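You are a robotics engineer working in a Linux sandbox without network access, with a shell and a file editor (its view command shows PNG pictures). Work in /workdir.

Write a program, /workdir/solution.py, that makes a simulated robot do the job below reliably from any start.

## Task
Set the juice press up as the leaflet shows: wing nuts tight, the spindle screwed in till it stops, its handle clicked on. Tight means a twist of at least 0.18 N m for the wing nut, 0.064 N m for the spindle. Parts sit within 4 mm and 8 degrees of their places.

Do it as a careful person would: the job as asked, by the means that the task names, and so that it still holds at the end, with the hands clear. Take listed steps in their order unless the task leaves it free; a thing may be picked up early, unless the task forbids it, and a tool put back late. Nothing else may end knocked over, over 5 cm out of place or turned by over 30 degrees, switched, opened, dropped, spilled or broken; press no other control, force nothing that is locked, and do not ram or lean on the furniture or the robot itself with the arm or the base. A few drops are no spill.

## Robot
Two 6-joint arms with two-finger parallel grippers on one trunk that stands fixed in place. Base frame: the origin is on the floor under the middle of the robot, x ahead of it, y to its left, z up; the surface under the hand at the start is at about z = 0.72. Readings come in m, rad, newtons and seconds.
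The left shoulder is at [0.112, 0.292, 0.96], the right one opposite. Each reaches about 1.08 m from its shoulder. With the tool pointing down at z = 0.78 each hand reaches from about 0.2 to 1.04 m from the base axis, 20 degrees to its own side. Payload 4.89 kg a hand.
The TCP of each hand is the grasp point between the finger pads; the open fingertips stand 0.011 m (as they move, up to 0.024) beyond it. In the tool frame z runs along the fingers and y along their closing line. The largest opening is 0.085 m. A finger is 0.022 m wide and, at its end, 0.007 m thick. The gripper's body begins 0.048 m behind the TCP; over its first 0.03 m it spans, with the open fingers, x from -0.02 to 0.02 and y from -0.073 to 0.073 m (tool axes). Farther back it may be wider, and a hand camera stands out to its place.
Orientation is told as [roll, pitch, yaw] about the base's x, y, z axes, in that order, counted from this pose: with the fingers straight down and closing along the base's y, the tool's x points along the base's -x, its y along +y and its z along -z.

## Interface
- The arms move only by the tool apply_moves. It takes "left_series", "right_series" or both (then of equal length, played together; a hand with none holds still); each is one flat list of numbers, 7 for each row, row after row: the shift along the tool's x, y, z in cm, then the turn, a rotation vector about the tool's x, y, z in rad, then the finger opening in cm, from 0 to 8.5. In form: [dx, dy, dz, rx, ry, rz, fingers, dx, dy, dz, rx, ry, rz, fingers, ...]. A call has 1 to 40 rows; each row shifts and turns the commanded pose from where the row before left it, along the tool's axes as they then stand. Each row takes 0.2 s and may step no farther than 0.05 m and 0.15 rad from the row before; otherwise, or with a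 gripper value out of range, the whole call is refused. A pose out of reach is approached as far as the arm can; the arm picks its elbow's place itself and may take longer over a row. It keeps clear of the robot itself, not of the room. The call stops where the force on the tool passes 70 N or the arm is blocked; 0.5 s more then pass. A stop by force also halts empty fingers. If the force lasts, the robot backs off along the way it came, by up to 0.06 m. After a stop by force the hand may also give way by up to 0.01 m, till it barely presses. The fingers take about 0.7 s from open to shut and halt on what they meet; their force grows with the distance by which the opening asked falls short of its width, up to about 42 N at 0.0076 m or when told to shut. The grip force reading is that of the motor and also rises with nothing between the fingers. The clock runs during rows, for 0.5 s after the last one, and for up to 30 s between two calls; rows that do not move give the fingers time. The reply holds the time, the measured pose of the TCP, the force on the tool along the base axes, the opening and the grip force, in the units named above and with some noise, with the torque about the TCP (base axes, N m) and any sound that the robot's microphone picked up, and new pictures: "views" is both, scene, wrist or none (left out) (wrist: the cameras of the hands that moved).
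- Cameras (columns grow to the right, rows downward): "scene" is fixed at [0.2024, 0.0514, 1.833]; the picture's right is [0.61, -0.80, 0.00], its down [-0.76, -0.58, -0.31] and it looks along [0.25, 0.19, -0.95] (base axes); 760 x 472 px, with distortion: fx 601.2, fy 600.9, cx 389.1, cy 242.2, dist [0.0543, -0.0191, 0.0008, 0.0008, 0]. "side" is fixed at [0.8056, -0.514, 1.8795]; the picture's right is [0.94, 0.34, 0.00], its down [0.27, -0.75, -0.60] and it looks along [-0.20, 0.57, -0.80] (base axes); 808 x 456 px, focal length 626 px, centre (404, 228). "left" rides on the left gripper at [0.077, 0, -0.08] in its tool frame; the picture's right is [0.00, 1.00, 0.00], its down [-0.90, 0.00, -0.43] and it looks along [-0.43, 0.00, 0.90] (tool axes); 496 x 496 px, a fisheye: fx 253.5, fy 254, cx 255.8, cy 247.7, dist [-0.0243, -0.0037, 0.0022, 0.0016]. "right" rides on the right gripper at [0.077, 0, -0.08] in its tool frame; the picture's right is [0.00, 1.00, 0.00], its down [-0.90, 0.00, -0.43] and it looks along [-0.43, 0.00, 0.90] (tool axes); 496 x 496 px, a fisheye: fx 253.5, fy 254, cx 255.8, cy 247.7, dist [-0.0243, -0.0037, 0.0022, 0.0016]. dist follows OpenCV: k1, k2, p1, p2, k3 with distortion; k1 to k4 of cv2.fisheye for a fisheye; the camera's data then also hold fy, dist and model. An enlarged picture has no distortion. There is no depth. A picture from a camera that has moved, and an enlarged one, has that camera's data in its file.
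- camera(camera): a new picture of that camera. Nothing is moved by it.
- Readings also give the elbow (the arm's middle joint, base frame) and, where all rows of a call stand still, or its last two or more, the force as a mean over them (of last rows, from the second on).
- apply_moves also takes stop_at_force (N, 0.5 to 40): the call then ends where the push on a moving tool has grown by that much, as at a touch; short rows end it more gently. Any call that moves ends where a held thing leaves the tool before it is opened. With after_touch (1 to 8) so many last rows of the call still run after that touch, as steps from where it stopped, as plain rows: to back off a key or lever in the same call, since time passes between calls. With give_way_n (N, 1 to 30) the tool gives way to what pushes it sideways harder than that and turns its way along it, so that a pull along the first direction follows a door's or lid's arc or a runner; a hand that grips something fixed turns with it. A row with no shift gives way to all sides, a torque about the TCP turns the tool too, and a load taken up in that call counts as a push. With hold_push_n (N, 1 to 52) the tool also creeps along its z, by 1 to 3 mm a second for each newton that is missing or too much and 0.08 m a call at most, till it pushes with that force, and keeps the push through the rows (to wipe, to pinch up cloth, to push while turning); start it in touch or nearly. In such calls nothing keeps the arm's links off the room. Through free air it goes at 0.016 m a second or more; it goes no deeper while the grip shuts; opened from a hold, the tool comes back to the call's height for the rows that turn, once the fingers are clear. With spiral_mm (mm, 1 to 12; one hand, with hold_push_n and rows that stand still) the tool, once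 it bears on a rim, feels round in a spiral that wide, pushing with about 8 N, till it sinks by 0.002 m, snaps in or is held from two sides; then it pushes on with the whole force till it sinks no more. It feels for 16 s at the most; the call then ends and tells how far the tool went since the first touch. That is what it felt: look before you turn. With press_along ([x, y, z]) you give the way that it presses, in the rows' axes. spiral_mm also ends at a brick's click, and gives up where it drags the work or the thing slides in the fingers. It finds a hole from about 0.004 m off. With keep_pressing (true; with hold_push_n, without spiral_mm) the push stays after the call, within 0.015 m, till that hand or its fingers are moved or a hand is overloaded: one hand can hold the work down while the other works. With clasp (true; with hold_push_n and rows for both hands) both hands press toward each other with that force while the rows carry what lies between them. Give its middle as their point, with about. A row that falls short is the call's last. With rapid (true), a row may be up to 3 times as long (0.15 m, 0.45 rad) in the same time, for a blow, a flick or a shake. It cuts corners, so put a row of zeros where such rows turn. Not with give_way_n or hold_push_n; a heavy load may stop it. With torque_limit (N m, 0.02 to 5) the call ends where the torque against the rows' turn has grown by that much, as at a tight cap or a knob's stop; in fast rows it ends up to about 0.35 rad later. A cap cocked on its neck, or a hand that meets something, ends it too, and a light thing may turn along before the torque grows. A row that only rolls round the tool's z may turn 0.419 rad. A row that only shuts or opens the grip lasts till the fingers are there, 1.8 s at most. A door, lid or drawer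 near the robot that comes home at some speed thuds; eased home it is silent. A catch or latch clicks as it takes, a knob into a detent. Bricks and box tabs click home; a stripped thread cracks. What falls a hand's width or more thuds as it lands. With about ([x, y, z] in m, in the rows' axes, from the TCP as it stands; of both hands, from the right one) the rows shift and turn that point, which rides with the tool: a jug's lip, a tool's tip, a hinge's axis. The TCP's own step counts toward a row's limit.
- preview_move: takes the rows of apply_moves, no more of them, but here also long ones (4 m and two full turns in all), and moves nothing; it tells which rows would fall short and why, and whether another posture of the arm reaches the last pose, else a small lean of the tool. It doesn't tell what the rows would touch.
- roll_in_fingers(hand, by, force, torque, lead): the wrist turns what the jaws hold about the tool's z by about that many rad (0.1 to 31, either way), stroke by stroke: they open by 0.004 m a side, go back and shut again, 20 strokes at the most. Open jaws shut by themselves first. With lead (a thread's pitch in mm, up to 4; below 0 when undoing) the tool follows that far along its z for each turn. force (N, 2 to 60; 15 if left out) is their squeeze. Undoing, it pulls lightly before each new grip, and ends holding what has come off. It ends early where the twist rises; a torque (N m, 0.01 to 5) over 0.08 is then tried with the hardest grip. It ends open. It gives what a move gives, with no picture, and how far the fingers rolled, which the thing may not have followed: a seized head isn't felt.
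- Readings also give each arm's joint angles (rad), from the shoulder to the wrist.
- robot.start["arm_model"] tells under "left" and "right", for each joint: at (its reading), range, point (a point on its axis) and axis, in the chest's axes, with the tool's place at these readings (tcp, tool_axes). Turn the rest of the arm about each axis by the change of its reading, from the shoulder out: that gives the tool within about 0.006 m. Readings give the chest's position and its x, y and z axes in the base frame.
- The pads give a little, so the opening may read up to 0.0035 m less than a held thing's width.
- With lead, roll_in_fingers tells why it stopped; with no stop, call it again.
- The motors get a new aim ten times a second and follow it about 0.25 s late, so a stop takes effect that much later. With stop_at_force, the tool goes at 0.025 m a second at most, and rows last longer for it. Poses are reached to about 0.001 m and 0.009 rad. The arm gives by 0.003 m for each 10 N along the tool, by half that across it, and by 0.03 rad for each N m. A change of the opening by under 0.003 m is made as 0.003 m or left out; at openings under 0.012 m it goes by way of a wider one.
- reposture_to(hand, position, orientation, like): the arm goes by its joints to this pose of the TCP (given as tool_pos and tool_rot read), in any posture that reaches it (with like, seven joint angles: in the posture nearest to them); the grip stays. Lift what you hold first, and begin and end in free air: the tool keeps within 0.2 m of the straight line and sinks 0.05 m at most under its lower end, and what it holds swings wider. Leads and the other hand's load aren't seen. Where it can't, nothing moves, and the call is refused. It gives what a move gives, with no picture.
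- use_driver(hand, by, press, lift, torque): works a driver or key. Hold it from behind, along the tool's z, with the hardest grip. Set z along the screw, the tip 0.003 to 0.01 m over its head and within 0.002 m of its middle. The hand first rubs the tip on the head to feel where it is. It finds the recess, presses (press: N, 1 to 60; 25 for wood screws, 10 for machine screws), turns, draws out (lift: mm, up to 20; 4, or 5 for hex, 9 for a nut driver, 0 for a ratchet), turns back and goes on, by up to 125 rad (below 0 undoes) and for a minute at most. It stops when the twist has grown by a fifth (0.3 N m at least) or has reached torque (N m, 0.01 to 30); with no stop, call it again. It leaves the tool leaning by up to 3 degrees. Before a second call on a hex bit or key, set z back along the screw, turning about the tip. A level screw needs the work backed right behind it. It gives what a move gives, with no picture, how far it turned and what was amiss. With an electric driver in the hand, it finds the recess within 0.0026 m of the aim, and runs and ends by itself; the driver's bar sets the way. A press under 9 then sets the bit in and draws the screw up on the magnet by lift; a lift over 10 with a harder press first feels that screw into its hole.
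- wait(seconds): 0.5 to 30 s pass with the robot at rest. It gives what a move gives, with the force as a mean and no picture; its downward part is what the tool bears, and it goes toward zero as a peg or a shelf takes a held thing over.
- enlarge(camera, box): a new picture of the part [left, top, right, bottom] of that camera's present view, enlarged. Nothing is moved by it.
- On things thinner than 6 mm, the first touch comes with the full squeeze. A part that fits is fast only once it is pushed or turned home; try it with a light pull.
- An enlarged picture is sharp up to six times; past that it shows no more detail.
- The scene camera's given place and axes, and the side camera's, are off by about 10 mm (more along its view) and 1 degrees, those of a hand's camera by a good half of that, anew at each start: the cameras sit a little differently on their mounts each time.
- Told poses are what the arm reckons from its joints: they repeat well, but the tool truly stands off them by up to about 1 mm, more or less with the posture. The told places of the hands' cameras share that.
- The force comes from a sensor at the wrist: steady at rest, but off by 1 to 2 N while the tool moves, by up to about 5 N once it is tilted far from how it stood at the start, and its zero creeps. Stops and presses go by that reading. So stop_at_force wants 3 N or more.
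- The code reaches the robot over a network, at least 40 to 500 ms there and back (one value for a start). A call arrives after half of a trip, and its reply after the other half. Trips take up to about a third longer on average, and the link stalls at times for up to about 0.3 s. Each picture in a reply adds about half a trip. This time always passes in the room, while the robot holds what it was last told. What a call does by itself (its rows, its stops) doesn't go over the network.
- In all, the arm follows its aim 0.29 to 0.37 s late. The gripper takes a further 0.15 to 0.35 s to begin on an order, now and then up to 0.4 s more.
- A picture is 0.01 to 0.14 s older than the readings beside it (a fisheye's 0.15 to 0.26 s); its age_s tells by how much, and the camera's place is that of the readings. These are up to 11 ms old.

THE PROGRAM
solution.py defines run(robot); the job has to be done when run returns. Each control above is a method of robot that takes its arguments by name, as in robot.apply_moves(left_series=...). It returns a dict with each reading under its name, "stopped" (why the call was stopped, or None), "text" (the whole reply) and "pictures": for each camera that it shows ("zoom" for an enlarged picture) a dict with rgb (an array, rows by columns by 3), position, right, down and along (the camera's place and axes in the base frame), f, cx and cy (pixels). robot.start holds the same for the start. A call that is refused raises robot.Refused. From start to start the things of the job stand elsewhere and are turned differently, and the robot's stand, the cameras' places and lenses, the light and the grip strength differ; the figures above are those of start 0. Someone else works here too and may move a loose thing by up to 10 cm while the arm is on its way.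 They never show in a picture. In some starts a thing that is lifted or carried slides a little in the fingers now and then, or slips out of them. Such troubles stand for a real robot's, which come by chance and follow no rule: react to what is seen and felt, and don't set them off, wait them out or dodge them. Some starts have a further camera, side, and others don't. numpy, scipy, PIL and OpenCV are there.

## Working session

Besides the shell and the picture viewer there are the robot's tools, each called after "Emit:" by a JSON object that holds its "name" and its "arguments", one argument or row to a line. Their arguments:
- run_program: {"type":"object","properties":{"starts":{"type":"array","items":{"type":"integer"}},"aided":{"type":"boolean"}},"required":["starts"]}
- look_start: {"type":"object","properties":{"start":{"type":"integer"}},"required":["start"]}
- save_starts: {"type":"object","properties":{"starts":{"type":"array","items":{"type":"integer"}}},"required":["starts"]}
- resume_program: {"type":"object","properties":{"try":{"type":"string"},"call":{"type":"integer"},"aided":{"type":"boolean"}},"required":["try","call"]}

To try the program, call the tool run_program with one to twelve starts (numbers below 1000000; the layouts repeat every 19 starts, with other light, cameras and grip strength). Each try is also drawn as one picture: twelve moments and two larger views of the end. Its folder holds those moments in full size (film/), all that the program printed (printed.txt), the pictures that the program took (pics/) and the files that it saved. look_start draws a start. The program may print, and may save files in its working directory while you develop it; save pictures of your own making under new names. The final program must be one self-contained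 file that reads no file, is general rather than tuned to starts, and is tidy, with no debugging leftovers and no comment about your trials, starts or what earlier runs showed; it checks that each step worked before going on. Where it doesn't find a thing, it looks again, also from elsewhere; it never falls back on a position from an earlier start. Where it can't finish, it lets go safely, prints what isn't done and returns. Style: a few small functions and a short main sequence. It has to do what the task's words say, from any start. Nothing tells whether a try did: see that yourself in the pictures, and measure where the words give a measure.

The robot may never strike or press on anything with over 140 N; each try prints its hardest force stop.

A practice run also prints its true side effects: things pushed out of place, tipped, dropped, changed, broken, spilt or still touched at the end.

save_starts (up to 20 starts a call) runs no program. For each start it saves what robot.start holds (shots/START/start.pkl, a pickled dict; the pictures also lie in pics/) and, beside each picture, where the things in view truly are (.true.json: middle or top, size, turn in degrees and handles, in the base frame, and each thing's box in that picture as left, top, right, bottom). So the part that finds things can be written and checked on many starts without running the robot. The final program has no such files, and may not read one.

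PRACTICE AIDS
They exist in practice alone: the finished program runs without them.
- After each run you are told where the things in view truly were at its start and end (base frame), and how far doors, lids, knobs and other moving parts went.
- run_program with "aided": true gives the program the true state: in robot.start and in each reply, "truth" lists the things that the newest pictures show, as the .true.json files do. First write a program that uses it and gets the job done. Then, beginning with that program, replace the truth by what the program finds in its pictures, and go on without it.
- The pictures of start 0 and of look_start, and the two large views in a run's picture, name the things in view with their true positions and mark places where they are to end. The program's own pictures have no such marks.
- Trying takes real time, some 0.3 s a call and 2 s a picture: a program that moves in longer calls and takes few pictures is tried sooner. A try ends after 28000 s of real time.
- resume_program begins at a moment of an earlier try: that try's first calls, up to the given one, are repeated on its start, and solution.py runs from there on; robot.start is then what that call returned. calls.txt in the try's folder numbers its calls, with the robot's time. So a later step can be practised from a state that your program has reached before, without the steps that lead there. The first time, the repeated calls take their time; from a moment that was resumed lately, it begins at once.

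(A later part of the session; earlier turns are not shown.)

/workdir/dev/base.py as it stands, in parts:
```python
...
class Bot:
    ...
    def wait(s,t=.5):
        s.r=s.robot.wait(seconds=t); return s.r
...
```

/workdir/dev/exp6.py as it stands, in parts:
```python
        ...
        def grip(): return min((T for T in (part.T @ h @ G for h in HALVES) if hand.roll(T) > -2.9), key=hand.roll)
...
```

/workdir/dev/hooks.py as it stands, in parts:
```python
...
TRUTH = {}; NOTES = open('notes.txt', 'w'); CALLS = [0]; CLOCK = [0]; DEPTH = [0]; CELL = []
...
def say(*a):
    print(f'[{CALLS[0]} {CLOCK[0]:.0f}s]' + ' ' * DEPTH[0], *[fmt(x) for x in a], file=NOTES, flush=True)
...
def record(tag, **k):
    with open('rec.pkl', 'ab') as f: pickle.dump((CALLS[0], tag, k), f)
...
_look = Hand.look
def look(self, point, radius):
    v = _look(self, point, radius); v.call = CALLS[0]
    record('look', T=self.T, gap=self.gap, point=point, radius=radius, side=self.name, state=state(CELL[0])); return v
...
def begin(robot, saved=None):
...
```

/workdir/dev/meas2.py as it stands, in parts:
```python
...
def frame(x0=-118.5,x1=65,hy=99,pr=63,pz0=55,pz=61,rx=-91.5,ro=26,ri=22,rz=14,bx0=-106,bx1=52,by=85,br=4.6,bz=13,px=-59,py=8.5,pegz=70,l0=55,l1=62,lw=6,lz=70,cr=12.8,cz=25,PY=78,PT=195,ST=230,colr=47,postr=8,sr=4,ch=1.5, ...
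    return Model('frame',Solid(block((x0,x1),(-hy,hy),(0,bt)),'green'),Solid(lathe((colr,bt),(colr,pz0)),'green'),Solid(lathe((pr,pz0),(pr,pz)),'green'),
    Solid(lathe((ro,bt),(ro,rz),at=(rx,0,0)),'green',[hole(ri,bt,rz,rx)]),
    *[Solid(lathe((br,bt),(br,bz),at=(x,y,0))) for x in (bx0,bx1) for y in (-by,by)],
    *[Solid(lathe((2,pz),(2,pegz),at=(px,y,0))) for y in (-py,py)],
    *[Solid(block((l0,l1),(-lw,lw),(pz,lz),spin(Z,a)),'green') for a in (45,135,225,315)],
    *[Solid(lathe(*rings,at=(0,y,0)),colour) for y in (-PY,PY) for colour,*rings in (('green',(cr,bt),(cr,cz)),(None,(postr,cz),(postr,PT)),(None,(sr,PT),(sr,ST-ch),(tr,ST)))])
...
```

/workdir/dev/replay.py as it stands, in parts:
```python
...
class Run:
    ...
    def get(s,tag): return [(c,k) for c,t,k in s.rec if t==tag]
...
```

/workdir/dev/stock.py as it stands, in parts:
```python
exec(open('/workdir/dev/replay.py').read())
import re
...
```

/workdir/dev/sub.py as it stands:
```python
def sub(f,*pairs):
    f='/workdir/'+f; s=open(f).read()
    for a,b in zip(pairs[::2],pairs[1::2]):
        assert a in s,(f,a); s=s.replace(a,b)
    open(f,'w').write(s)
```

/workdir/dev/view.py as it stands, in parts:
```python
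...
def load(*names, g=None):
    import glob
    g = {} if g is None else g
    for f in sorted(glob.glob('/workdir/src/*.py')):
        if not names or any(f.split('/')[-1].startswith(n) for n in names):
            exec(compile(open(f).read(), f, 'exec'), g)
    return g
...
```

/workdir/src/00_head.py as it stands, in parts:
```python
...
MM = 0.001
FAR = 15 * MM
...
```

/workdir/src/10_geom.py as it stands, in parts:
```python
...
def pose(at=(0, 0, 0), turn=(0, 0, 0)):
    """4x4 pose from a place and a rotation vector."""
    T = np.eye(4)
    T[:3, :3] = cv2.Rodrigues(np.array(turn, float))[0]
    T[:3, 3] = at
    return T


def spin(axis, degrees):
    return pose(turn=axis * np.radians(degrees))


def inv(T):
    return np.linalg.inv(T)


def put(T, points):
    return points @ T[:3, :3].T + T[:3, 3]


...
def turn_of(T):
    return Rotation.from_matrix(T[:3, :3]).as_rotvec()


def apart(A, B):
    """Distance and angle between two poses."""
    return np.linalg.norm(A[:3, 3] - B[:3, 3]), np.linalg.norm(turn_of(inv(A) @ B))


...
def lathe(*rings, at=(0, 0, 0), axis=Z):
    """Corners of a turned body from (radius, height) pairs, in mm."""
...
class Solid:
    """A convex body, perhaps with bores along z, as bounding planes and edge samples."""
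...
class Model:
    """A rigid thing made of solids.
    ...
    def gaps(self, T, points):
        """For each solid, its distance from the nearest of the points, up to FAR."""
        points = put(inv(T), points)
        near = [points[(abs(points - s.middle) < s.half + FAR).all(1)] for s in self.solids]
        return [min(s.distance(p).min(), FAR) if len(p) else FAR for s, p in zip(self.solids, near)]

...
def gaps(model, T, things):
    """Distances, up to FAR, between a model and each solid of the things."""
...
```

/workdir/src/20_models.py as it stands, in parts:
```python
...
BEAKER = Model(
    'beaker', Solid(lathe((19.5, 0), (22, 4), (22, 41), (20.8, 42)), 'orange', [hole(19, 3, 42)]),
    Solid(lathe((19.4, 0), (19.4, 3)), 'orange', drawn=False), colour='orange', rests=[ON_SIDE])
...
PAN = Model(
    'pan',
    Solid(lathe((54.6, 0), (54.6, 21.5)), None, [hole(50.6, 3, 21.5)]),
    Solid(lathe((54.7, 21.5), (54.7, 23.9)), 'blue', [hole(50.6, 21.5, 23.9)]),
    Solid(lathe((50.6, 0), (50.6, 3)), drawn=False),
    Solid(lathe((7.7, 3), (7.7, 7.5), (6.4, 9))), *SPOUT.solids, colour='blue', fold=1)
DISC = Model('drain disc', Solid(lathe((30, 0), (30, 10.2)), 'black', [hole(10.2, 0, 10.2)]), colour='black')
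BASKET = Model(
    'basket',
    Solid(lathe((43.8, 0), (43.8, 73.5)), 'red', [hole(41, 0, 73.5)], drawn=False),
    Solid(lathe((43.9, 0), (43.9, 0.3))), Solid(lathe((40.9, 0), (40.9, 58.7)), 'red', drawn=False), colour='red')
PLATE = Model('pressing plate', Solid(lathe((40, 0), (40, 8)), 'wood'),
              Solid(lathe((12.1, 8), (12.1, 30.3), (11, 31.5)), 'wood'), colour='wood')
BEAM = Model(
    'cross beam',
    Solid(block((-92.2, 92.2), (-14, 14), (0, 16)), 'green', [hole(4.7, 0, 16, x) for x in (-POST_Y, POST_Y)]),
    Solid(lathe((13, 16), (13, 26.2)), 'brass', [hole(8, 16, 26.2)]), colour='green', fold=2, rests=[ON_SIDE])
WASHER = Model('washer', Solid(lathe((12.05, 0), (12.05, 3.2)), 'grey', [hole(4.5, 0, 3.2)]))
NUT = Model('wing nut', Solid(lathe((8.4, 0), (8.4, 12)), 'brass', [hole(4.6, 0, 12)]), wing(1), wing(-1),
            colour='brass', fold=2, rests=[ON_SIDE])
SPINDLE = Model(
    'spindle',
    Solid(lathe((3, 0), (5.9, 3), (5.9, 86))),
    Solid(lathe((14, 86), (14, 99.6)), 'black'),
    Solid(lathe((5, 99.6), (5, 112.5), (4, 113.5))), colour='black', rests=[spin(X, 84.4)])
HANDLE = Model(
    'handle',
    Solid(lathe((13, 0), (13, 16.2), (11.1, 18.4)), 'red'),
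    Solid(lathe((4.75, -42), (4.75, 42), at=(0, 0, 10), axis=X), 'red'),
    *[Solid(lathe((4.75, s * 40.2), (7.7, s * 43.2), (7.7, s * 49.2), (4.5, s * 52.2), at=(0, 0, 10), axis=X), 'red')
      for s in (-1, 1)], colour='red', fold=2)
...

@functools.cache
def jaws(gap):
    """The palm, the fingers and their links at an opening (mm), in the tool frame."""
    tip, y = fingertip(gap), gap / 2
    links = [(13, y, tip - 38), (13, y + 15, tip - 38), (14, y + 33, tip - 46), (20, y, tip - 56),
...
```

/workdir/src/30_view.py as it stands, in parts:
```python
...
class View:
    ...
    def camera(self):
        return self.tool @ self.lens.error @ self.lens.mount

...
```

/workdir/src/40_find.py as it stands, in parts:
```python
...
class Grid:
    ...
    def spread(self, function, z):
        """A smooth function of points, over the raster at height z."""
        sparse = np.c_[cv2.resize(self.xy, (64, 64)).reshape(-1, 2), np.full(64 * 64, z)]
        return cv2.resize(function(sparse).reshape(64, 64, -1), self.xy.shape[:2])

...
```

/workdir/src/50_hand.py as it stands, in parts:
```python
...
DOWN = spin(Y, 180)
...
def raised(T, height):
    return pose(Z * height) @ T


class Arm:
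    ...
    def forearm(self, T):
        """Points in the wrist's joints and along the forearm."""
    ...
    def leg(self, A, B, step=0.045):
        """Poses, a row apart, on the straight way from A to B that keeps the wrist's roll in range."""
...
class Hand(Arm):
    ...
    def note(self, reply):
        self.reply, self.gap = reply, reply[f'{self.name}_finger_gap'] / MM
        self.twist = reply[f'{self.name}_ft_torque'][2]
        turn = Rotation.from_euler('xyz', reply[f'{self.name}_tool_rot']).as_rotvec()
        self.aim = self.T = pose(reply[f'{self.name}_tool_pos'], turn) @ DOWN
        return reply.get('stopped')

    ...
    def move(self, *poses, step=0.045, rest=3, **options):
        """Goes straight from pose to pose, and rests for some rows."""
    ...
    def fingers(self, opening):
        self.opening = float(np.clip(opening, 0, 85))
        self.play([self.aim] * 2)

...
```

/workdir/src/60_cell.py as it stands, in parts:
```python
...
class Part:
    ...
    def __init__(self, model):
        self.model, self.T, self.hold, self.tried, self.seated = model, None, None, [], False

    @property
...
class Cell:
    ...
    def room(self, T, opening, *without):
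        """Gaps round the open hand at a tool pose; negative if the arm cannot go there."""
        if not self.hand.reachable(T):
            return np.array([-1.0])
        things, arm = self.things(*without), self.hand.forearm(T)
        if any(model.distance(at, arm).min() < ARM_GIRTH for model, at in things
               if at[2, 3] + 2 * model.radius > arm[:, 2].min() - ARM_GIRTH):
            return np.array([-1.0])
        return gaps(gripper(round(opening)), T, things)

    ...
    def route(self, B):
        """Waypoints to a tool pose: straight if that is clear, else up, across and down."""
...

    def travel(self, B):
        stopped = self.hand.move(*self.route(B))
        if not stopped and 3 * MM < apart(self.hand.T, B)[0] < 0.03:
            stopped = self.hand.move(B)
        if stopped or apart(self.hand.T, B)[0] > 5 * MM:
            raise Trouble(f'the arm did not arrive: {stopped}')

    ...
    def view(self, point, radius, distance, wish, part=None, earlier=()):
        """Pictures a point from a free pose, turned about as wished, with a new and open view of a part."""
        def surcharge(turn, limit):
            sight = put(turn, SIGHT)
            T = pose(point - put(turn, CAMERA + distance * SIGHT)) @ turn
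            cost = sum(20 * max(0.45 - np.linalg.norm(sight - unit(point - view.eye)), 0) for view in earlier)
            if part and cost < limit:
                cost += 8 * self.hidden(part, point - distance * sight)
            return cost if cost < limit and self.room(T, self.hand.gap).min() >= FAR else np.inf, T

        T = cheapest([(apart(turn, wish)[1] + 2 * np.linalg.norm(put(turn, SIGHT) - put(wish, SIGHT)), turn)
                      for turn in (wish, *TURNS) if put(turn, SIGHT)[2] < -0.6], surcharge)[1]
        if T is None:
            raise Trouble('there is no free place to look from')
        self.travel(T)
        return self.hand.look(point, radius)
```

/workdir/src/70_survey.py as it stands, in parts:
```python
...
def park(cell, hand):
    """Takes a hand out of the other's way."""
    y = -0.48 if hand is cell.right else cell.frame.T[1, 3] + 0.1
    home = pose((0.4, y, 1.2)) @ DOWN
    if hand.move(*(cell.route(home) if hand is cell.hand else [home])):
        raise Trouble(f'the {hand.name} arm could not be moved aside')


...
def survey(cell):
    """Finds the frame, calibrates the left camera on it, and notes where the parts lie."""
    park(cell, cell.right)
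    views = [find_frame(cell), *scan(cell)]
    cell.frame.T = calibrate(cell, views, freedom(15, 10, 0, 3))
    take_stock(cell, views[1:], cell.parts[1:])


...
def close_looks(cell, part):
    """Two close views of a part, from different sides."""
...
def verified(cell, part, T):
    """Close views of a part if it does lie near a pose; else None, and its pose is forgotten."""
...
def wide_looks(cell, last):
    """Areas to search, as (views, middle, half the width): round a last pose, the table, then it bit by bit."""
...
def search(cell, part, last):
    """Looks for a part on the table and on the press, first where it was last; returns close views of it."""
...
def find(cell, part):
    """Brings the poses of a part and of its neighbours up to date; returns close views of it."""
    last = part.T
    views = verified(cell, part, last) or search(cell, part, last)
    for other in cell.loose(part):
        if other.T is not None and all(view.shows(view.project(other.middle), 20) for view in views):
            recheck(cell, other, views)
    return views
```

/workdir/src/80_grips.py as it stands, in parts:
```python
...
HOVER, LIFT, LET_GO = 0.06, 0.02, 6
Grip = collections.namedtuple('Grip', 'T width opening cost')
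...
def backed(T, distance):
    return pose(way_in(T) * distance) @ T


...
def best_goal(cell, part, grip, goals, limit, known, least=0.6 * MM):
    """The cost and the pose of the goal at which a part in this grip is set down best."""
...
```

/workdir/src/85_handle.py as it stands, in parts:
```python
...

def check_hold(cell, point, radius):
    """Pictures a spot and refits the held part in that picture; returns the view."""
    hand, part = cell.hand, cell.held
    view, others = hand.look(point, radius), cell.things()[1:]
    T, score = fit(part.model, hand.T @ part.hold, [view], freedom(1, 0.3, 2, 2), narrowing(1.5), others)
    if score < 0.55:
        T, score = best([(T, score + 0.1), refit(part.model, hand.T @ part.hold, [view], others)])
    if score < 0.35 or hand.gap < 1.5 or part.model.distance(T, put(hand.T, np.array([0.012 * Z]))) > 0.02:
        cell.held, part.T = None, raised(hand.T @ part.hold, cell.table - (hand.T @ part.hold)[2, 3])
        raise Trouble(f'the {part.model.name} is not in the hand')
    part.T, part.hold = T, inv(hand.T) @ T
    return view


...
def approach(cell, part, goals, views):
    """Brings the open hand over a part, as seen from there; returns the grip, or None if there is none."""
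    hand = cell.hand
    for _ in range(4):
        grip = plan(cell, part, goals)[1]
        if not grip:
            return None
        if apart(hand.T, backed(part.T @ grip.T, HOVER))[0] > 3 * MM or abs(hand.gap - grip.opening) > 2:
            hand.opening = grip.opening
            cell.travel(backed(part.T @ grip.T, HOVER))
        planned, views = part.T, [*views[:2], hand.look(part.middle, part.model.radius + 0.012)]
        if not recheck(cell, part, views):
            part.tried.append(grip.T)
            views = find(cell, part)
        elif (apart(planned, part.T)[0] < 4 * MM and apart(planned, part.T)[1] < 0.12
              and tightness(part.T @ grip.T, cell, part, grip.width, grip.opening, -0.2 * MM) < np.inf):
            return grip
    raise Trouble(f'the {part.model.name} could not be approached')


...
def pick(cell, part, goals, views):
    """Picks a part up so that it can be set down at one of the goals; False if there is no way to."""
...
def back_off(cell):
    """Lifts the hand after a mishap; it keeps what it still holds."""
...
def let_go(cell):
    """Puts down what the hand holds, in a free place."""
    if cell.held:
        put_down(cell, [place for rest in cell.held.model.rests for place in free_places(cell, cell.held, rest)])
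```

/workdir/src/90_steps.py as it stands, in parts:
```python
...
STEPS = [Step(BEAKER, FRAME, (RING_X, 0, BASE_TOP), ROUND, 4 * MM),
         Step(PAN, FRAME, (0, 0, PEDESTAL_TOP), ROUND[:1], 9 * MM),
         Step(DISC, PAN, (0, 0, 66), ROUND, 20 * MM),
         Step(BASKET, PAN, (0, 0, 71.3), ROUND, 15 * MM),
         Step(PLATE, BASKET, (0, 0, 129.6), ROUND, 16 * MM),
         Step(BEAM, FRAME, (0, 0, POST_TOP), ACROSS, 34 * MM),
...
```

```bash
cd /workdir; cp -r src /tmp/src_022; python - <<'E'
exec(open('/workdir/dev/sub.py').read())
sub('src/20_models.py', '''

@functools.cache
def gripper(gap):''', '''IDLE_HAND = Model('other hand', Solid(lathe((75, 25), (105, -80), (105, -310))))


@functools.cache
def gripper(gap):''')
sub('src/60_cell.py', '''        self.model, self.T, self.hold, self.tried, self.seated = model, None, None, [], False
''', '''        self.model, self.T, self.hold, self.tried = model, None, None, []
        self.seated = self.lost = False
''', '''        things, arm = self.things(*without), self.hand.forearm(T)
''', '''        idle = self.right if self.hand is self.left else self.left
        things, arm = [*self.things(*without), (IDLE_HAND, idle.T)], self.hand.forearm(T)
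''', '''    def travel(self, B):
        stopped = self.hand.move(*self.route(B))
''', '''    def travel(self, B):
        """Goes to a tool pose; slowly and by feel while a part that fell may stand anywhere."""
        care = {'stop_at_force': 12} if any(part.lost for part in self.parts) else {}
        stopped = self.hand.move(*self.route(B), **care)
''', '''            stopped = self.hand.move(B)
''', '''            stopped = self.hand.move(B, **care)
''', '''self.room(T, self.hand.gap).min() >= FAR else np.inf, T''', '''self.room(T, 85).min() >= FAR else np.inf, T''',
'''        self.travel(T)
        return self.hand.look(point, radius)''', '''        self.travel(T)
        self.hand.spread(85)
        return self.hand.look(point, radius)''')
sub('src/50_hand.py', '''    def look(self''', '''    def spread(self, opening):
        """Sets the empty fingers to an opening, unless they have it."""
        if abs(self.gap - opening) > 2:
            self.fingers(opening)

    def look(self''')
sub('src/70_survey.py', '''    home = pose((0.4, y, 1.2)) @ DOWN''', '''    home = pose((0.36, y, 1.3)) @ DOWN''',
'''    views = verified(cell, part, last) or search(cell, part, last)
''', '''    views = verified(cell, part, last) or search(cell, part, last)
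    part.lost = False
''')
sub('src/85_handle.py', '''def check_hold(cell, point, radius):''', '''def landing(cell, part, T):
    """Where a part first meets something if it falls straight down from a pose."""
    while T[2, 3] > cell.table and gaps(part.model, raised(T, -3 * MM), cell.things(part)).min() > -MM:
        T = raised(T, -3 * MM)
    return T


def check_hold(cell, point, radius):''',
'''        cell.held, part.T = None, raised(hand.T @ part.hold, cell.table - (hand.T @ part.hold)[2, 3])
''', '''        cell.held, part.lost, part.T = None, True, landing(cell, part, hand.T @ part.hold)
''', '''        if apart(hand.T, backed(part.T @ grip.T, HOVER))[0] > 3 * MM or abs(hand.gap - grip.opening) > 2:
            hand.opening = grip.opening
            cell.travel''', '''        hand.spread(grip.opening)
        if apart(hand.T, backed(part.T @ grip.T, HOVER))[0] > 3 * MM:
            cell.travel''')
E
cat > dev/exp11.py <<'E'
# ======== data: dropped parts, pictured
_run, _Cell = run, Cell
NAMES = {'beaker': 'juice beaker', 'pan': 'juice pan', 'basket': 'press basket', 'handle': 'press handle'}
def run(robot):
    cell = begin(robot); robot = cell.hand.robot; hand = cell.left
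    rng = np.random.default_rng(int(abs(robot.start['left_tool_pos'][0]) * 1e4))
    survey(cell)
    order = [SPINDLE, BEAM, HANDLE, DISC, BASKET, PLATE, BEAKER, WASHER, NUT, PAN]
    for model in order:
        part = next(p for p in cell.parts if p.model is model); step = next(s for s in STEPS if s.model is model)
        place = cell.frame.T @ pose(np.array(step.at) * MM); goals = [(0, raised(place, step.rise) @ t) for t in step.turns]
        try:
            if not pick(cell, part, goals, find(cell, part)): say('SKIP', part); continue
            held = Grip(inv(part.hold), hand.gap + 1, None, 0)
            goal = best_goal(cell, part, held, goals, np.inf, {}, -1.5 * MM)[1]
            path = [hand.aim]
            for T in cell.route(raised(goal, step.entry + 0.014) @ held.T): path += hand.leg(path[-1], T)
            k = int(min(rng.integers(6, 15), len(path) - 2))
            steps = [inv(A) @ B for A, B in itertools.pairwise(path[:k + 2])]
            rows = [float(v) for i, s in enumerate(steps) for v in (*s[:3, 3] * 100, *turn_of(s), (hand.opening if i < k - 2 else min(hand.gap + 8, 85)) / 10)]
            hand.note(robot.apply_moves(left_series=rows)); hand.opening = rows[-1] * 10; hand.fingers(hand.opening)
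            cell.held, part.T = None, landing(cell, part, hand.T @ part.hold); last = part.T
            say('DROPPED', part, hand.T @ part.hold, k, len(path)); c0 = CALLS[0]
            robot.wait(seconds=3)
            part.T = None
            next(wide_looks(cell, last)); c1 = CALLS[0]
            tr = [t for cam in ('scene',) for t in robot.camera(camera=cam).get('truth') or [] if t['name'] == NAMES.get(model.name, model.name)]
            others = [p.middle for p in cell.parts if p.model is model and p.T is not None]
            tr = [t for t in tr if all(np.linalg.norm(o - t['centre']) > 0.01 for o in others)]
            if not tr: say('NO TRUTH'); record('drop', part=cell.parts.index(part), last=last, calls=(c0, c1, c1), truth=None); continue
            t = tr[0]; part.T = pose(t['centre']) @ spin(Z, t['yaw']) @ spin(X, t['tilt']) @ pose(-model.middle)
            say('TRUTH', part, part.T)
            try: close_looks(cell, part)
            except Trouble as e: say('no close look', e)
            record('drop', part=cell.parts.index(part), last=last, calls=(c0, c1, CALLS[0]), truth=t)
        except (Trouble, robot.Refused) as e:
            say('FAILED', part, e)
            try:
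                back_off(cell); let_go(cell)
            except Trouble: pass
            part.lost = False
    say('end cpu', time.process_time())
E
python dev/build.py dev/hooks.py dev/exp11.py
```

```text
1741 lines
```

Emit:
{"name": "run_program", "arguments": {
  "starts": [0,1,2,3,4,7,9,12,24,25,27,29],
  "aided": true
}}

```text
start 0: the program ran to its end; ended at 588 s after 292 calls; force stops 0; side effects: press pan was dropped, not set down; press beam was dropped, not set down; press spindle was dropped, not set down; picture: runs/023_start0/film.png
truly, at the start (base frame, m): juice beaker middle [0.422, 0.456, 0.741], turned -54.0 degrees; juice pan middle [0.624, 0.44, 0.732], turned 19.0 degrees; drain disc middle [0.379, 0.183, 0.725], turned -52.0 degrees; press basket middle [0.324, 0.316, 0.757], turned 106.0 degrees; pressing plate middle [0.552, 0.585, 0.736], turned -8.0 degrees; cross beam middle [0.69, 0.022, 0.751], turned -90.0 degrees; washer middle [0.445, 0.082, 0.738], turned -90.0 degrees; washer middle [0.445, 0.017, 0.738], turned -90.0 degrees; wing nut middle [0.68, 0.162, 0.728], turned 125.0 degrees; wing nut middle [0.563, -0.079, 0.736], turned 1.0 degrees; spindle middle [0.535, -0.043, 0.784], turned -90.0 degrees; press handle middle [0.678, 0.264, 0.729], turned 69.0 degrees; mill seal middle [0.61, -0.14, 0.76], turned -13.0 degrees; cone sieve middle [0.52, -0.164, 0.76], turned 89.0 degrees; parts board middle [0.568, 0.022, 0.74], turned -90.0 degrees; brass collar middle [0.595, -0.195, 0.76], turned -124.0 degrees
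truly, at the end (base frame, m): juice beaker middle [0.466, 0.31, 0.753], turned -90.0 degrees; juice pan middle [0.788, 0.569, 0.732], turned -69.0 degrees; drain disc middle [0.416, 0.238, 0.725], turned -36.0 degrees; press basket middle [0.326, 0.35, 0.757], turned -19.0 degrees; pressing plate middle [0.518, 0.484, 0.736], turned -6.0 degrees; cross beam middle [0.689, 0.022, 0.751], turned -91.0 degrees; washer middle [0.445, 0.082, 0.738], turned -90.0 degrees; washer middle [0.482, 0.11, 0.729], turned -112.0 degrees; wing nut middle [0.726, 0.216, 0.728], turned 51.0 degrees; wing nut middle [0.563, -0.079, 0.736], turned 1.0 degrees; spindle middle [0.515, 0.101, 0.734], turned 4.0 degrees; press handle middle [0.698, 0.352, 0.729], turned -124.0 degrees; leaflet middle [0.839, 0.251, 0.853], turned -91.0 degrees

start 1: the program ran to its end; ended at 534 s after 271 calls; force stops 0; side effects: press beam was dropped, not set down; press spindle was dropped, not set down; press pan was dropped, not set down; picture: runs/023_start1/film.png
truly, at the start (base frame, m): juice beaker middle [0.436, 0.496, 0.741], turned 162.0 degrees; juice pan middle [0.7, 0.5, 0.732], turned -95.0 degrees; drain disc middle [0.601, 0.16, 0.733], turned -26.0 degrees; press basket middle [0.395, 0.344, 0.757], turned -108.0 degrees; pressing plate middle [0.562, 0.518, 0.736], turned -16.0 degrees; cross beam middle [0.709, 0.007, 0.746], turned -8.0 degrees; washer middle [0.495, 0.132, 0.738], turned -90.0 degrees; washer middle [0.495, 0.067, 0.738], turned -90.0 degrees; wing nut middle [0.358, -0.02, 0.728], turned 179.0 degrees; wing nut middle [0.362, 0.182, 0.728], turned 51.0 degrees; spindle middle [0.585, 0.007, 0.784], turned -90.0 degrees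; press handle middle [0.739, 0.228, 0.729], turned -112.0 degrees; cone sieve middle [0.57, -0.114, 0.76], turned 89.0 degrees
truly, at the end (base frame, m): juice beaker middle [0.472, 0.412, 0.741], turned -150.0 degrees; juice pan middle [0.643, 0.509, 0.732], turned 91.0 degrees; drain disc middle [0.597, 0.157, 0.733], turned -24.0 degrees; press basket middle [0.396, 0.343, 0.757], turned -110.0 degrees; pressing plate middle [0.394, 0.171, 0.74], turned -56.0 degrees; cross beam middle [0.682, 0.091, 0.746], turned -25.0 degrees; washer middle [0.495, 0.132, 0.738], turned -90.0 degrees; washer middle [0.614, 0.372, 0.794], turned -117.0 degrees; wing nut middle [0.358, -0.02, 0.728], turned 179.0 degrees; wing nut middle [0.35, 0.179, 0.728], turned 59.0 degrees; spindle middle [0.439, 0.194, 0.734], turned -139.0 degrees; press handle middle [0.709, 0.371, 0.734], turned 37.0 degrees; leaflet middle [0.884, 0.302, 0.853], turned -90.0 degrees; parts board middle [0.618, 0.072, 0.74], turned -90.0 degrees

start 2: the program ran to its end; ended at 532 s after 292 calls; force stops 0; side effects: press beam was dropped, not set down; press pan was dropped, not set down; press spindle was dropped, not set down; picture: runs/023_start2/film.png
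truly, at the start (base frame, m): juice beaker middle [0.422, 0.52, 0.741], turned 93.0 degrees; juice pan middle [0.734, 0.385, 0.732], turned -97.0 degrees; drain disc middle [0.44, 0.033, 0.725], turned 154.0 degrees; press basket middle [0.401, 0.276, 0.757], turned 131.0 degrees; pressing plate middle [0.743, 0.502, 0.736], turned -89.0 degrees; cross beam middle [0.485, -0.033, 0.742], turned 121.0 degrees; washer middle [0.526, 0.04, 0.738], turned -89.0 degrees; washer middle [0.527, -0.025, 0.738], turned -89.0 degrees; wing nut middle [0.735, -0.09, 0.736], turned -103.0 degrees; wing nut middle [0.541, 0.187, 0.729], turned 163.0 degrees; spindle middle [0.618, -0.084, 0.784], turned -89.0 degrees; press handle middle [0.681, 0.062, 0.737], turned 39.0 degrees; parts board middle [0.649, -0.018, 0.74], turned -89.0 degrees
truly, at the end (base frame, m): juice beaker middle [0.434, 0.418, 0.741], turned 79.0 degrees; juice pan middle [0.659, 0.221, 0.8], turned 74.0 degrees; drain disc middle [0.665, 0.198, 0.787], turned 108.0 degrees; press basket middle [0.511, 0.204, 0.757], turned 131.0 degrees; pressing plate middle [0.615, 0.375, 0.736], turned -76.0 degrees; cross beam middle [0.598, 0.083, 0.744], turned 101.0 degrees; washer middle [0.526, 0.04, 0.738], turned -89.0 degrees; washer middle [0.511, -0.012, 0.734], turned -100.0 degrees; wing nut middle [0.744, -0.093, 0.736], turned -102.0 degrees; wing nut middle [0.534, 0.147, 0.73], turned -111.0 degrees; spindle middle [0.532, -0.003, 0.743], turned -123.0 degrees; press handle middle [0.682, 0.059, 0.737], turned 39.0 degrees; parts board middle [0.649, -0.018, 0.74], turned -89.0 degrees; leaflet middle [0.934, 0.202, 0.853], turned -90.0 degrees; mill seal middle [0.71, -0.19, 0.76], turned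 -13.0 degrees; cone sieve middle [0.62, -0.214, 0.76], turned 89.0 degrees

start 3: the program ran to its end; ended at 665 s after 356 calls; force stops 0; side effects: none; picture: runs/023_start3/film.png
truly, at the start (base frame, m): juice beaker middle [0.491, 0.372, 0.741], turned -82.0 degrees; juice pan middle [0.718, 0.438, 0.732], turned 83.0 degrees; drain disc middle [0.401, -0.04, 0.725], turned -136.0 degrees; press basket middle [0.382, 0.423, 0.757], turned 160.0 degrees; pressing plate middle [0.541, 0.52, 0.736], turned -94.0 degrees; cross beam middle [0.498, 0.076, 0.747], turned -10.0 degrees; washer middle [0.545, 0.082, 0.739], turned -90.0 degrees; washer middle [0.545, 0.017, 0.738], turned -90.0 degrees; wing nut middle [0.877, -0.019, 0.728], turned 22.0 degrees; wing nut middle [0.797, 0.213, 0.728], turned -93.0 degrees; spindle middle [0.635, -0.043, 0.784], turned -90.0 degrees; press handle middle [0.453, 0.21, 0.729], turned 90.0 degrees; parts board middle [0.668, 0.022, 0.74], turned -90.0 degrees
truly, at the end (base frame, m): juice beaker middle [0.585, 0.262, 0.753], turned -131.0 degrees; juice pan middle [0.712, 0.445, 0.732], turned 84.0 degrees; drain disc middle [0.44, 0.142, 0.725], turned 159.0 degrees; press basket middle [0.418, 0.317, 0.757], turned 133.0 degrees; pressing plate middle [0.459, 0.183, 0.739], turned -105.0 degrees; cross beam middle [0.498, 0.076, 0.747], turned -10.0 degrees; washer middle [0.545, 0.082, 0.739], turned -90.0 degrees; washer middle [0.619, 0.152, 0.728], turned -50.0 degrees; wing nut middle [0.877, -0.019, 0.728], turned 22.0 degrees; wing nut middle [0.797, 0.213, 0.728], turned -93.0 degrees; spindle middle [0.503, 0.042, 0.738], turned -128.0 degrees; press handle middle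 [0.495, 0.214, 0.729], turned 78.0 degrees; leaflet middle [0.934, 0.252, 0.853], turned -90.0 degrees; parts board middle [0.668, 0.022, 0.74], turned -90.0 degrees

start 4: the program ran to its end; ended at 811 s after 409 calls; force stops 0; side effects: press washer0 on the floor; press beam was dropped, not set down; press pan was dropped, not set down; press spindle was dropped, not set down; picture: runs/023_start4/film.png
truly, at the start (base frame, m): juice beaker middle [0.809, 0.399, 0.741], turned -1.0 degrees; juice pan middle [0.789, 0.528, 0.732], turned -47.0 degrees; drain disc middle [0.513, 0.125, 0.725], turned 12.0 degrees; press basket middle [0.636, 0.421, 0.757], turned -89.0 degrees; pressing plate middle [0.499, 0.414, 0.736], turned 92.0 degrees; cross beam middle [0.572, 0.059, 0.746], turned 89.0 degrees; washer middle [0.592, 0.082, 0.739], turned -91.0 degrees; washer middle [0.593, 0.017, 0.74], turned -90.0 degrees; wing nut middle [0.418, 0.07, 0.728], turned 166.0 degrees; wing nut middle [0.649, 0.023, 0.736], turned 125.0 degrees; spindle middle [0.685, -0.043, 0.784], turned -90.0 degrees; press handle middle [0.807, 0.198, 0.734], turned 165.0 degrees; cone sieve middle [0.67, -0.164, 0.76], turned 89.0 degrees; parts board middle [0.717, 0.022, 0.74], turned -90.0 degrees; auger middle [0.59, -0.214, 0.76], turned -96.0 degrees; mill seal middle [0.76, -0.14, 0.76], turned -13.0 degrees
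truly, at the end (base frame, m): juice beaker middle [0.212, 0.546, 0.021], turned -39.0 degrees; juice pan middle [0.724, 0.564, 0.732], turned 103.0 degrees; drain disc middle [0.571, 0.157, 0.725], turned 9.0 degrees; press basket middle [0.637, 0.421, 0.757], turned -90.0 degrees; pressing plate middle [0.477, 0.365, 0.736], turned 86.0 degrees; cross beam middle [0.491, 0.2, 0.733], turned 64.0 degrees; washer middle [0.002, -1.129, 0.012], turned 61.0 degrees; washer middle [0.596, 0.022, 0.738], turned -93.0 degrees; wing nut middle [0.367, 0.0, 0.729], turned 54.0 degrees; wing nut middle [0.649, 0.023, 0.737], turned 125.0 degrees; spindle middle [0.547, -0.132, 0.731], turned -20.0 degrees; press handle middle [0.783, 0.14, 0.729], turned -174.0 degrees; leaflet middle [0.984, 0.252, 0.853], turned -90.0 degrees

start 7: the program ran to its end; ended at 555 s after 292 calls; force stops 0; side effects: press beam was dropped, not set down; press spindle was dropped, not set down; press pan was dropped, not set down; picture: runs/023_start7/film.png
truly, at the start (base frame, m): juice beaker middle [0.438, 0.496, 0.741], turned 45.0 degrees; juice pan middle [0.738, 0.434, 0.732], turned -80.0 degrees; drain disc middle [0.428, 0.103, 0.725], turned 45.0 degrees; press basket middle [0.52, 0.383, 0.757], turned 106.0 degrees; pressing plate middle [0.601, 0.496, 0.736], turned -180.0 degrees; cross beam middle [0.734, 0.087, 0.74], turned 40.0 degrees; washer middle [0.545, 0.032, 0.738], turned -90.0 degrees; washer middle [0.545, -0.033, 0.738], turned -90.0 degrees; wing nut middle [0.763, -0.027, 0.736], turned 144.0 degrees; wing nut middle [0.752, -0.089, 0.736], turned -125.0 degrees; spindle middle [0.635, -0.093, 0.784], turned -90.0 degrees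; press handle middle [0.446, 0.236, 0.729], turned -144.0 degrees; cone sieve middle [0.62, -0.214, 0.76], turned 89.0 degrees; auger middle [0.54, -0.264, 0.76], turned -96.0 degrees; mill seal middle [0.71, -0.19, 0.76], turned -13.0 degrees; parts board middle [0.668, -0.028, 0.74], turned -90.0 degrees
truly, at the end (base frame, m): juice beaker middle [0.588, 0.274, 0.753], turned 4.0 degrees; juice pan middle [0.728, 0.375, 0.732], turned -84.0 degrees; drain disc middle [0.499, 0.145, 0.725], turned -61.0 degrees; press basket middle [0.493, 0.243, 0.765], turned 62.0 degrees; pressing plate middle [0.525, 0.528, 0.739], turned 1.0 degrees; cross beam middle [0.736, 0.089, 0.739], turned 38.0 degrees; washer middle [0.545, 0.032, 0.738], turned -90.0 degrees; washer middle [0.573, 0.157, 0.733], turned -150.0 degrees; wing nut middle [0.735, 0.041, 0.736], turned 140.0 degrees; wing nut middle [0.751, -0.089, 0.737], turned -125.0 degrees; spindle middle [0.606, -0.011, 0.739], turned -142.0 degrees; press handle middle [0.43, 0.252, 0.73], turned -158.0 degrees; leaflet middle [0.934, 0.202, 0.853], turned -90.0 degrees; parts board middle [0.667, -0.028, 0.74], turned -90.0 degrees

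start 9: the program ran to its end; ended at 520 s after 292 calls; force stops 0; side effects: press beam was dropped, not set down; press spindle was dropped, not set down; press pan was dropped, not set down; picture: runs/023_start9/film.png
truly, at the start (base frame, m): juice beaker middle [0.358, 0.287, 0.741], turned 56.0 degrees; juice pan middle [0.666, 0.5, 0.732], turned 55.0 degrees; drain disc middle [0.556, 0.076, 0.733], turned -172.0 degrees; press basket middle [0.474, 0.44, 0.757], turned -55.0 degrees; pressing plate middle [0.486, 0.561, 0.736], turned 91.0 degrees; cross beam middle [0.645, 0.117, 0.748], turned -35.0 degrees; washer middle [0.495, 0.082, 0.738], turned -90.0 degrees; washer middle [0.495, 0.017, 0.738], turned -90.0 degrees; wing nut middle [0.642, -0.004, 0.736], turned 109.0 degrees; wing nut middle [0.452, 0.249, 0.728], turned -52.0 degrees; spindle middle [0.585, -0.043, 0.784], turned -90.0 degrees; press handle middle [0.368, 0.061, 0.729], turned 130.0 degrees; cone sieve middle [0.57, -0.164, 0.76], turned 89.0 degrees; parts board middle [0.618, 0.022, 0.74], turned -90.0 degrees; auger middle [0.49, -0.214, 0.76], turned -96.0 degrees; mill seal middle [0.66, -0.14, 0.76], turned -13.0 degrees
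truly, at the end (base frame, m): juice beaker middle [0.534, 0.262, 0.753], turned 85.0 degrees; juice pan middle [0.657, 0.503, 0.732], turned 55.0 degrees; drain disc middle [0.445, 0.125, 0.733], turned 126.0 degrees; press basket middle [0.421, 0.241, 0.763], turned -130.0 degrees; pressing plate middle [0.468, 0.301, 0.76], turned 32.0 degrees; cross beam middle [0.644, 0.1, 0.743], turned -38.0 degrees; washer middle [0.495, 0.082, 0.738], turned -90.0 degrees; washer middle [0.561, 0.166, 0.733], turned -39.0 degrees; wing nut middle [0.591, 0.016, 0.737], turned 69.0 degrees; wing nut middle [0.436, 0.318, 0.729], turned -156.0 degrees; spindle middle [0.439, 0.163, 0.731], turned -130.0 degrees; press handle middle [0.388, 0.081, 0.729], turned 132.0 degrees; leaflet middle [0.884, 0.252, 0.853], turned -90.0 degrees

start 12: the program ran to its end; ended at 548 s after 286 calls; force stops 0; side effects: press basket on the floor; press beam was dropped, not set down; press spindle was dropped, not set down; press basket was dropped, not set down; press pan was dropped, not set down; picture: runs/023_start12/film.png
truly, at the start (base frame, m): juice beaker middle [0.516, 0.586, 0.741], turned -102.0 degrees; juice pan middle [0.75, 0.493, 0.732], turned -91.0 degrees; drain disc middle [0.608, 0.482, 0.725], turned 46.0 degrees; press basket middle [0.452, 0.472, 0.757], turned -114.0 degrees; pressing plate middle [0.69, 0.613, 0.736], turned -88.0 degrees; cross beam middle [0.782, 0.176, 0.745], turned 105.0 degrees; washer middle [0.545, 0.132, 0.738], turned -90.0 degrees; washer middle [0.545, 0.067, 0.738], turned -90.0 degrees; wing nut middle [0.539, 0.0, 0.736], turned 24.0 degrees; wing nut middle [0.422, 0.165, 0.728], turned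 -123.0 degrees; spindle middle [0.635, 0.007, 0.784], turned -90.0 degrees; press handle middle [0.69, 0.138, 0.737], turned -124.0 degrees; cone sieve middle [0.62, -0.114, 0.76], turned 89.0 degrees; auger middle [0.54, -0.164, 0.76], turned -96.0 degrees; mill seal middle [0.71, -0.09, 0.76], turned -13.0 degrees; parts board middle [0.668, 0.072, 0.74], turned -90.0 degrees
truly, at the end (base frame, m): juice beaker middle [0.605, 0.283, 0.755], turned -153.0 degrees; juice pan middle [0.751, 0.49, 0.732], turned -89.0 degrees; drain disc middle [0.474, 0.265, 0.725], turned 16.0 degrees; press basket middle [-0.605, -0.106, 0.044], turned 40.0 degrees; pressing plate middle [0.687, 0.618, 0.736], turned -71.0 degrees; cross beam middle [0.8, 0.266, 0.733], turned 78.0 degrees; washer middle [0.536, 0.144, 0.74], turned -93.0 degrees; washer middle [0.55, 0.02, 0.729], turned -96.0 degrees; wing nut middle [0.536, -0.002, 0.737], turned 23.0 degrees; wing nut middle [0.351, 0.155, 0.729], turned -98.0 degrees; spindle middle [0.484, 0.106, 0.734], turned 47.0 degrees; press handle middle [0.748, 0.144, 0.741], turned -29.0 degrees; leaflet middle [0.934, 0.302, 0.853], turned -90.0 degrees; parts board middle [0.667, 0.071, 0.74], turned -90.0 degrees

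start 24: the program ran to its end; ended at 513 s after 274 calls; force stops 0; side effects: press beam was dropped, not set down; press spindle was dropped, not set down; press pan was dropped, not set down; picture: runs/023_start24/film.png
truly, at the start (base frame, m): juice beaker middle [0.366, 0.485, 0.741], turned 83.0 degrees; juice pan middle [0.689, 0.469, 0.732], turned -86.0 degrees; drain disc middle [0.315, 0.133, 0.725], turned -165.0 degrees; press basket middle [0.408, 0.282, 0.757], turned -172.0 degrees; pressing plate middle [0.664, 0.592, 0.736], turned 169.0 degrees; cross beam middle [0.754, 0.188, 0.738], turned 86.0 degrees; washer middle [0.495, 0.082, 0.738], turned -90.0 degrees; washer middle [0.495, 0.017, 0.738], turned -90.0 degrees; wing nut middle [0.432, -0.048, 0.728], turned 177.0 degrees; wing nut middle [0.679, 0.141, 0.728], turned -149.0 degrees; spindle middle [0.585, -0.043, 0.784], turned -90.0 degrees; press handle middle [0.595, 0.048, 0.737], turned -120.0 degrees; parts board middle [0.618, 0.022, 0.74], turned -90.0 degrees; cone sieve middle [0.57, -0.164, 0.76], turned 89.0 degrees
truly, at the end (base frame, m): juice beaker middle [0.431, 0.367, 0.749], turned 53.0 degrees; juice pan middle [0.697, 0.478, 0.732], turned -92.0 degrees; drain disc middle [0.351, 0.142, 0.725], turned -172.0 degrees; press basket middle [0.396, 0.292, 0.757], turned 177.0 degrees; pressing plate middle [0.58, 0.584, 0.736], turned 170.0 degrees; cross beam middle [0.766, 0.133, 0.74], turned -76.0 degrees; washer middle [0.494, 0.082, 0.738], turned -90.0 degrees; washer middle [0.475, 0.019, 0.729], turned -119.0 degrees; wing nut middle [0.432, -0.048, 0.728], turned 177.0 degrees; wing nut middle [0.679, 0.141, 0.728],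 turned -149.0 degrees; spindle middle [0.522, 0.077, 0.739], turned -154.0 degrees; press handle middle [0.6, 0.086, 0.737], turned -148.0 degrees; leaflet middle [0.89, 0.252, 0.853], turned -89.0 degrees

start 25: the program ran to its end; ended at 632 s after 348 calls; force stops 0; side effects: press spindle was dropped, not set down; press basket was dropped, not set down; press beam was dropped, not set down; picture: runs/023_start25/film.png
truly, at the start (base frame, m): juice beaker middle [0.486, 0.348, 0.741], turned -63.0 degrees; juice pan middle [0.819, 0.389, 0.732], turned -94.0 degrees; drain disc middle [0.73, 0.022, 0.733], turned -90.0 degrees; press basket middle [0.611, 0.496, 0.757], turned -53.0 degrees; pressing plate middle [0.97, 0.516, 0.736], turned -102.0 degrees; cross beam middle [0.719, 0.012, 0.752], turned -144.0 degrees; washer middle [0.645, 0.032, 0.738], turned -90.0 degrees; washer middle [0.645, -0.033, 0.739], turned -91.0 degrees; wing nut middle [0.929, -0.053, 0.728], turned -5.0 degrees; wing nut middle [0.916, -0.107, 0.736], turned 51.0 degrees; spindle middle [0.735, -0.093, 0.784], turned -90.0 degrees; press handle middle [0.535, 0.15, 0.729], turned 152.0 degrees
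truly, at the end (base frame, m): juice beaker middle [0.563, 0.293, 0.741], turned -80.0 degrees; juice pan middle [0.819, 0.389, 0.732], turned -94.0 degrees; drain disc middle [0.6, 0.052, 0.73], turned -86.0 degrees; press basket middle [0.375, 0.163, 0.757], turned -93.0 degrees; pressing plate middle [0.837, 0.396, 0.747], turned -145.0 degrees; cross beam middle [0.739, 0.097, 0.733], turned 179.0 degrees; washer middle [0.719, 0.19, 0.733], turned -43.0 degrees; washer middle [0.645, -0.033, 0.738], turned -91.0 degrees; wing nut middle [0.929, -0.053, 0.728], turned -5.0 degrees; wing nut middle [0.916, -0.108, 0.737], turned 51.0 degrees; spindle middle [0.543, 0.032, 0.731], turned -128.0 degrees; press handle middle [0.618, 0.138, 0.729], turned 110.0 degrees; leaflet middle [1.034, 0.202, 0.853], turned -90.0 degrees; parts board middle [0.768, -0.028, 0.74], turned -90.0 degrees

start 27: the program ran to its end; ended at 480 s after 245 calls; force stops 0; side effects: none; picture: runs/023_start27/film.png
truly, at the start (base frame, m): juice beaker middle [0.446, 0.442, 0.741], turned 20.0 degrees; juice pan middle [0.788, 0.416, 0.732], turned -86.0 degrees; drain disc middle [0.491, -0.033, 0.725], turned 178.0 degrees; press basket middle [0.504, 0.265, 0.757], turned -48.0 degrees; pressing plate middle [0.58, 0.399, 0.736], turned -148.0 degrees; cross beam middle [0.84, -0.028, 0.751], turned -90.0 degrees; washer middle [0.595, 0.032, 0.738], turned -90.0 degrees; washer middle [0.595, -0.033, 0.738], turned -90.0 degrees; wing nut middle [0.791, -0.041, 0.736], turned 49.0 degrees; wing nut middle [0.553, 0.027, 0.728], turned -101.0 degrees; spindle middle [0.685, -0.093, 0.784], turned -90.0 degrees; press handle middle [0.725,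 0.067, 0.737], turned 28.0 degrees; cone sieve middle [0.67, -0.214, 0.76], turned 89.0 degrees; auger middle [0.59, -0.264, 0.76], turned -96.0 degrees; parts board middle [0.718, -0.028, 0.74], turned -90.0 degrees; mill seal middle [0.76, -0.19, 0.76], turned -13.0 degrees
truly, at the end (base frame, m): juice beaker middle [0.446, 0.442, 0.741], turned 20.0 degrees; juice pan middle [0.441, -0.075, 0.732], turned 149.0 degrees; drain disc middle [0.455, 0.146, 0.725], turned 101.0 degrees; press basket middle [0.68, 0.218, 0.825], turned -120.0 degrees; pressing plate middle [0.544, 0.319, 0.736], turned -159.0 degrees; cross beam middle [0.777, 0.034, 0.741], turned -116.0 degrees; washer middle [0.729, 0.05, 0.729], turned -46.0 degrees; washer middle [0.585, -0.039, 0.735], turned -92.0 degrees; wing nut middle [0.791, -0.041, 0.737], turned 49.0 degrees; wing nut middle [0.553, 0.027, 0.728], turned -101.0 degrees; spindle middle [0.565, 0.108, 0.731], turned 180.0 degrees; press handle middle [0.65, -0.04, 0.737], turned -19.0 degrees; auger middle [0.59, -0.264, 0.76], turned -96.0 degrees; cone sieve middle [0.67, -0.214, 0.76], turned 89.0 degrees; peel spout middle [0.67, -0.315, 0.76], turned 88.0 degrees; parts board middle [0.718, -0.028, 0.74], turned -90.0 degrees

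start 29: the program ran to its end; ended at 469 s after 246 calls; force stops 0; side effects: none; picture: runs/023_start29/film.png
truly, at the start (base frame, m): juice beaker middle [0.616, 0.48, 0.741], turned -100.0 degrees; juice pan middle [0.927, 0.421, 0.732], turned -108.0 degrees; drain disc middle [0.651, -0.127, 0.725], turned -6.0 degrees; press basket middle [0.671, 0.263, 0.757], turned 148.0 degrees; pressing plate middle [0.782, 0.447, 0.736], turned 86.0 degrees; cross beam middle [0.959, 0.089, 0.743], turned 83.0 degrees; washer middle [0.745, 0.032, 0.738], turned -90.0 degrees; washer middle [0.745, -0.033, 0.738], turned -90.0 degrees; wing nut middle [0.605, 0.081, 0.728], turned 163.0 degrees; wing nut middle [0.889, -0.005, 0.736], turned -162.0 degrees; spindle middle [0.835, -0.093, 0.784], turned -90.0 degrees; press handle middle [0.869, 0.074, 0.737], turned -47.0 degrees
truly, at the end (base frame, m): juice beaker middle [0.725, 0.226, 0.741], turned 142.0 degrees; juice pan middle [0.922, 0.489, 0.732], turned -111.0 degrees; drain disc middle [0.5, 0.049, 0.725], turned -58.0 degrees; press basket middle [0.67, 0.262, 0.757], turned 149.0 degrees; pressing plate middle [0.661, 0.391, 0.736], turned 92.0 degrees; cross beam middle [0.688, 0.257, 0.808], turned 49.0 degrees; washer middle [0.745, 0.032, 0.738], turned -90.0 degrees; washer middle [0.817, 0.147, 0.733], turned -166.0 degrees; wing nut middle [0.648, 0.18, 0.729], turned -153.0 degrees; wing nut middle [0.889, -0.005, 0.736], turned -162.0 degrees; spindle middle [1.016, 0.254, 0.731], turned -158.0 degrees; press handle middle [0.869, 0.074, 0.737], turned -47.0 degrees; leaflet middle [1.135, 0.202, 0.853], turned -90.0 degrees
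```

```bash
cd /workdir; export OMP_NUM_THREADS=1 OPENBLAS_NUM_THREADS=1; nproc
cat > /tmp/a.py <<'E'
exec(open('/workdir/dev/replay.py').read())
D=collections.defaultdict(list)
for d in sorted(glob.glob('/workdir/runs/023_*')):
    R=Run(d.split('/')[-1]); cell=R.cell(10**6,True)
    for c,k in R.get('drop'):
        t=k['truth']; m=cell.parts[k['part']].model
        D[m.name].append('-' if t is None else f"{t['tilt']}@{(t['centre'][2]-.72)*1e3:.0f}/{np.linalg.norm(put(k['last'],m.middle)[:2]-t['centre'][:2])*1e3:.0f}")
for m,v in D.items(): print(m,*v)
E
python /tmp/a.py; grep -h "FAILED\|SKIP" runs/023_*/notes.txt | sed 's/^\[[^]]*\] *//' | sort | uniq -c
```

```text
1
spindle 90@14/39 90@14/8 90@14/46 91@23/14 84@19/34 84@11/41 84@11/16 84@11/163 96@18/44 84@11/272 84@19/33 84@11/34
cross beam 0@31/12 3@26/35 0@13/133 2@24/64 4@20/193 0@13/16 0@21/15 0@88/192 0@13/150 5@19/16 2@23/37
handle 0@9/100 149@14/103 90@21/21 0@17/12 0@17/20 0@9/28 180@17/174 0@9/12 180@9/70 0@9/12 180@9/29
drain disc 0@5/80 0@5/38 0@67/17 0@5/47 11@10/63 0@5/41 0@5/45 0@5/97 0@5/60 180@5/135 19@14/32
basket 180@37/263 90@-676/1323 0@37/69 0@37/120 0@37/124 8@105/46 0@37/5 10@45/37 90@44/203
pressing plate 0@16/67 6@20/109 0@16/16 0@16/85 11@27/14 0@16/53 0@16/104 140@19/28 0@16/268 140@19/310 51@40/140
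beaker 0@33/51 88@21/97 78@35/35 88@21/87 48@29/37 0@21/66 88@21/60 0@33/1 88@-699/525 0@33/61 0@33/2
washer 0@9/40 90@74/23 90@20/76 22@14/43 180@9/43 0@13/32 0@9/147 0@13/51 8@19/158 90@-708/1359 180@13/50 180@13/46
wing nut 126@8/75 126@16/32 90@9/76 90@9/163 126@16/43 90@17/72
pan 180@12/316 180@12/196 0@12/32 175@80/19 0@12/92 0@12/20 0@12/256 0@12/51 0@12/12
      2 FAILED basket the basket slid in the fingers
      1 FAILED pan the pan slid in the fingers
      1 FAILED pan there is no free way for the arm
      1 FAILED pressing plate the pressing plate is no longer there
      1 SKIP basket
      1 SKIP beaker
      1 SKIP cross beam
      1 SKIP drain disc
      1 SKIP handle
      1 SKIP pan
      6 SKIP wing nut
```

```bash
cd /workdir; export OMP_NUM_THREADS=1 OPENBLAS_NUM_THREADS=1; python - <<'E'
import pickle,numpy as np
s=pickle.load(open('/workdir/shots/3/start.pkl','rb'))
for h in ('left','right'):
    m=s['arm_model'][h]
    for k,v in m.items():
        if isinstance(v,list) and isinstance(v[0],dict):
            for j in v: print(h,{a:(np.round(b,3).tolist() if not isinstance(b,str) else b) for a,b in j.items()})
        else: print(h,k,np.round(v,3).tolist() if not isinstance(v,(str,dict)) else v)
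E
```

```text
left at [-0.659, -0.46, 0.0, 2.05, 1.591, 1.571, -0.659]
left range [[-2.967, 2.967], [-1.658, 1.955], [0.0, 0.0], [0.035, 2.862], [-1.152, 4.765], [-2.967, 2.967], [-3.054, 3.054]]
left point [[0.06, 0.42, 0.0], [0.144, 0.311, 0.0], [0.144, 0.311, 0.0], [-0.085, 0.299, 0.381], [0.225, 0.539, 0.373], [0.303, 0.439, 0.373], [0.382, 0.5, 0.273]]
left axis [[0.0, 0.0, -1.0], [-0.612, 0.791, 0.0], [0.0, 0.0, 0.0], [-0.612, 0.791, 0.0], [0.612, -0.791, 0.0], [0.791, 0.612, 0.001], [-0.0, -0.0, 1.0]]Traceback (most recent call last):
  File "<stdin>", line 8, in <module>
    return _wrapfunc(a, 'round', decimals=decimals, out=out)
    return _wrapit(obj, method, *args, **kwds)
    result = getattr(arr, method)(*args, **kwds)
numpy._core._exceptions._UFuncOutputCastingError: Cannot cast ufunc 'multiply' output from dtype('float64') to dtype('bool') with casting rule 'same_kind'
```

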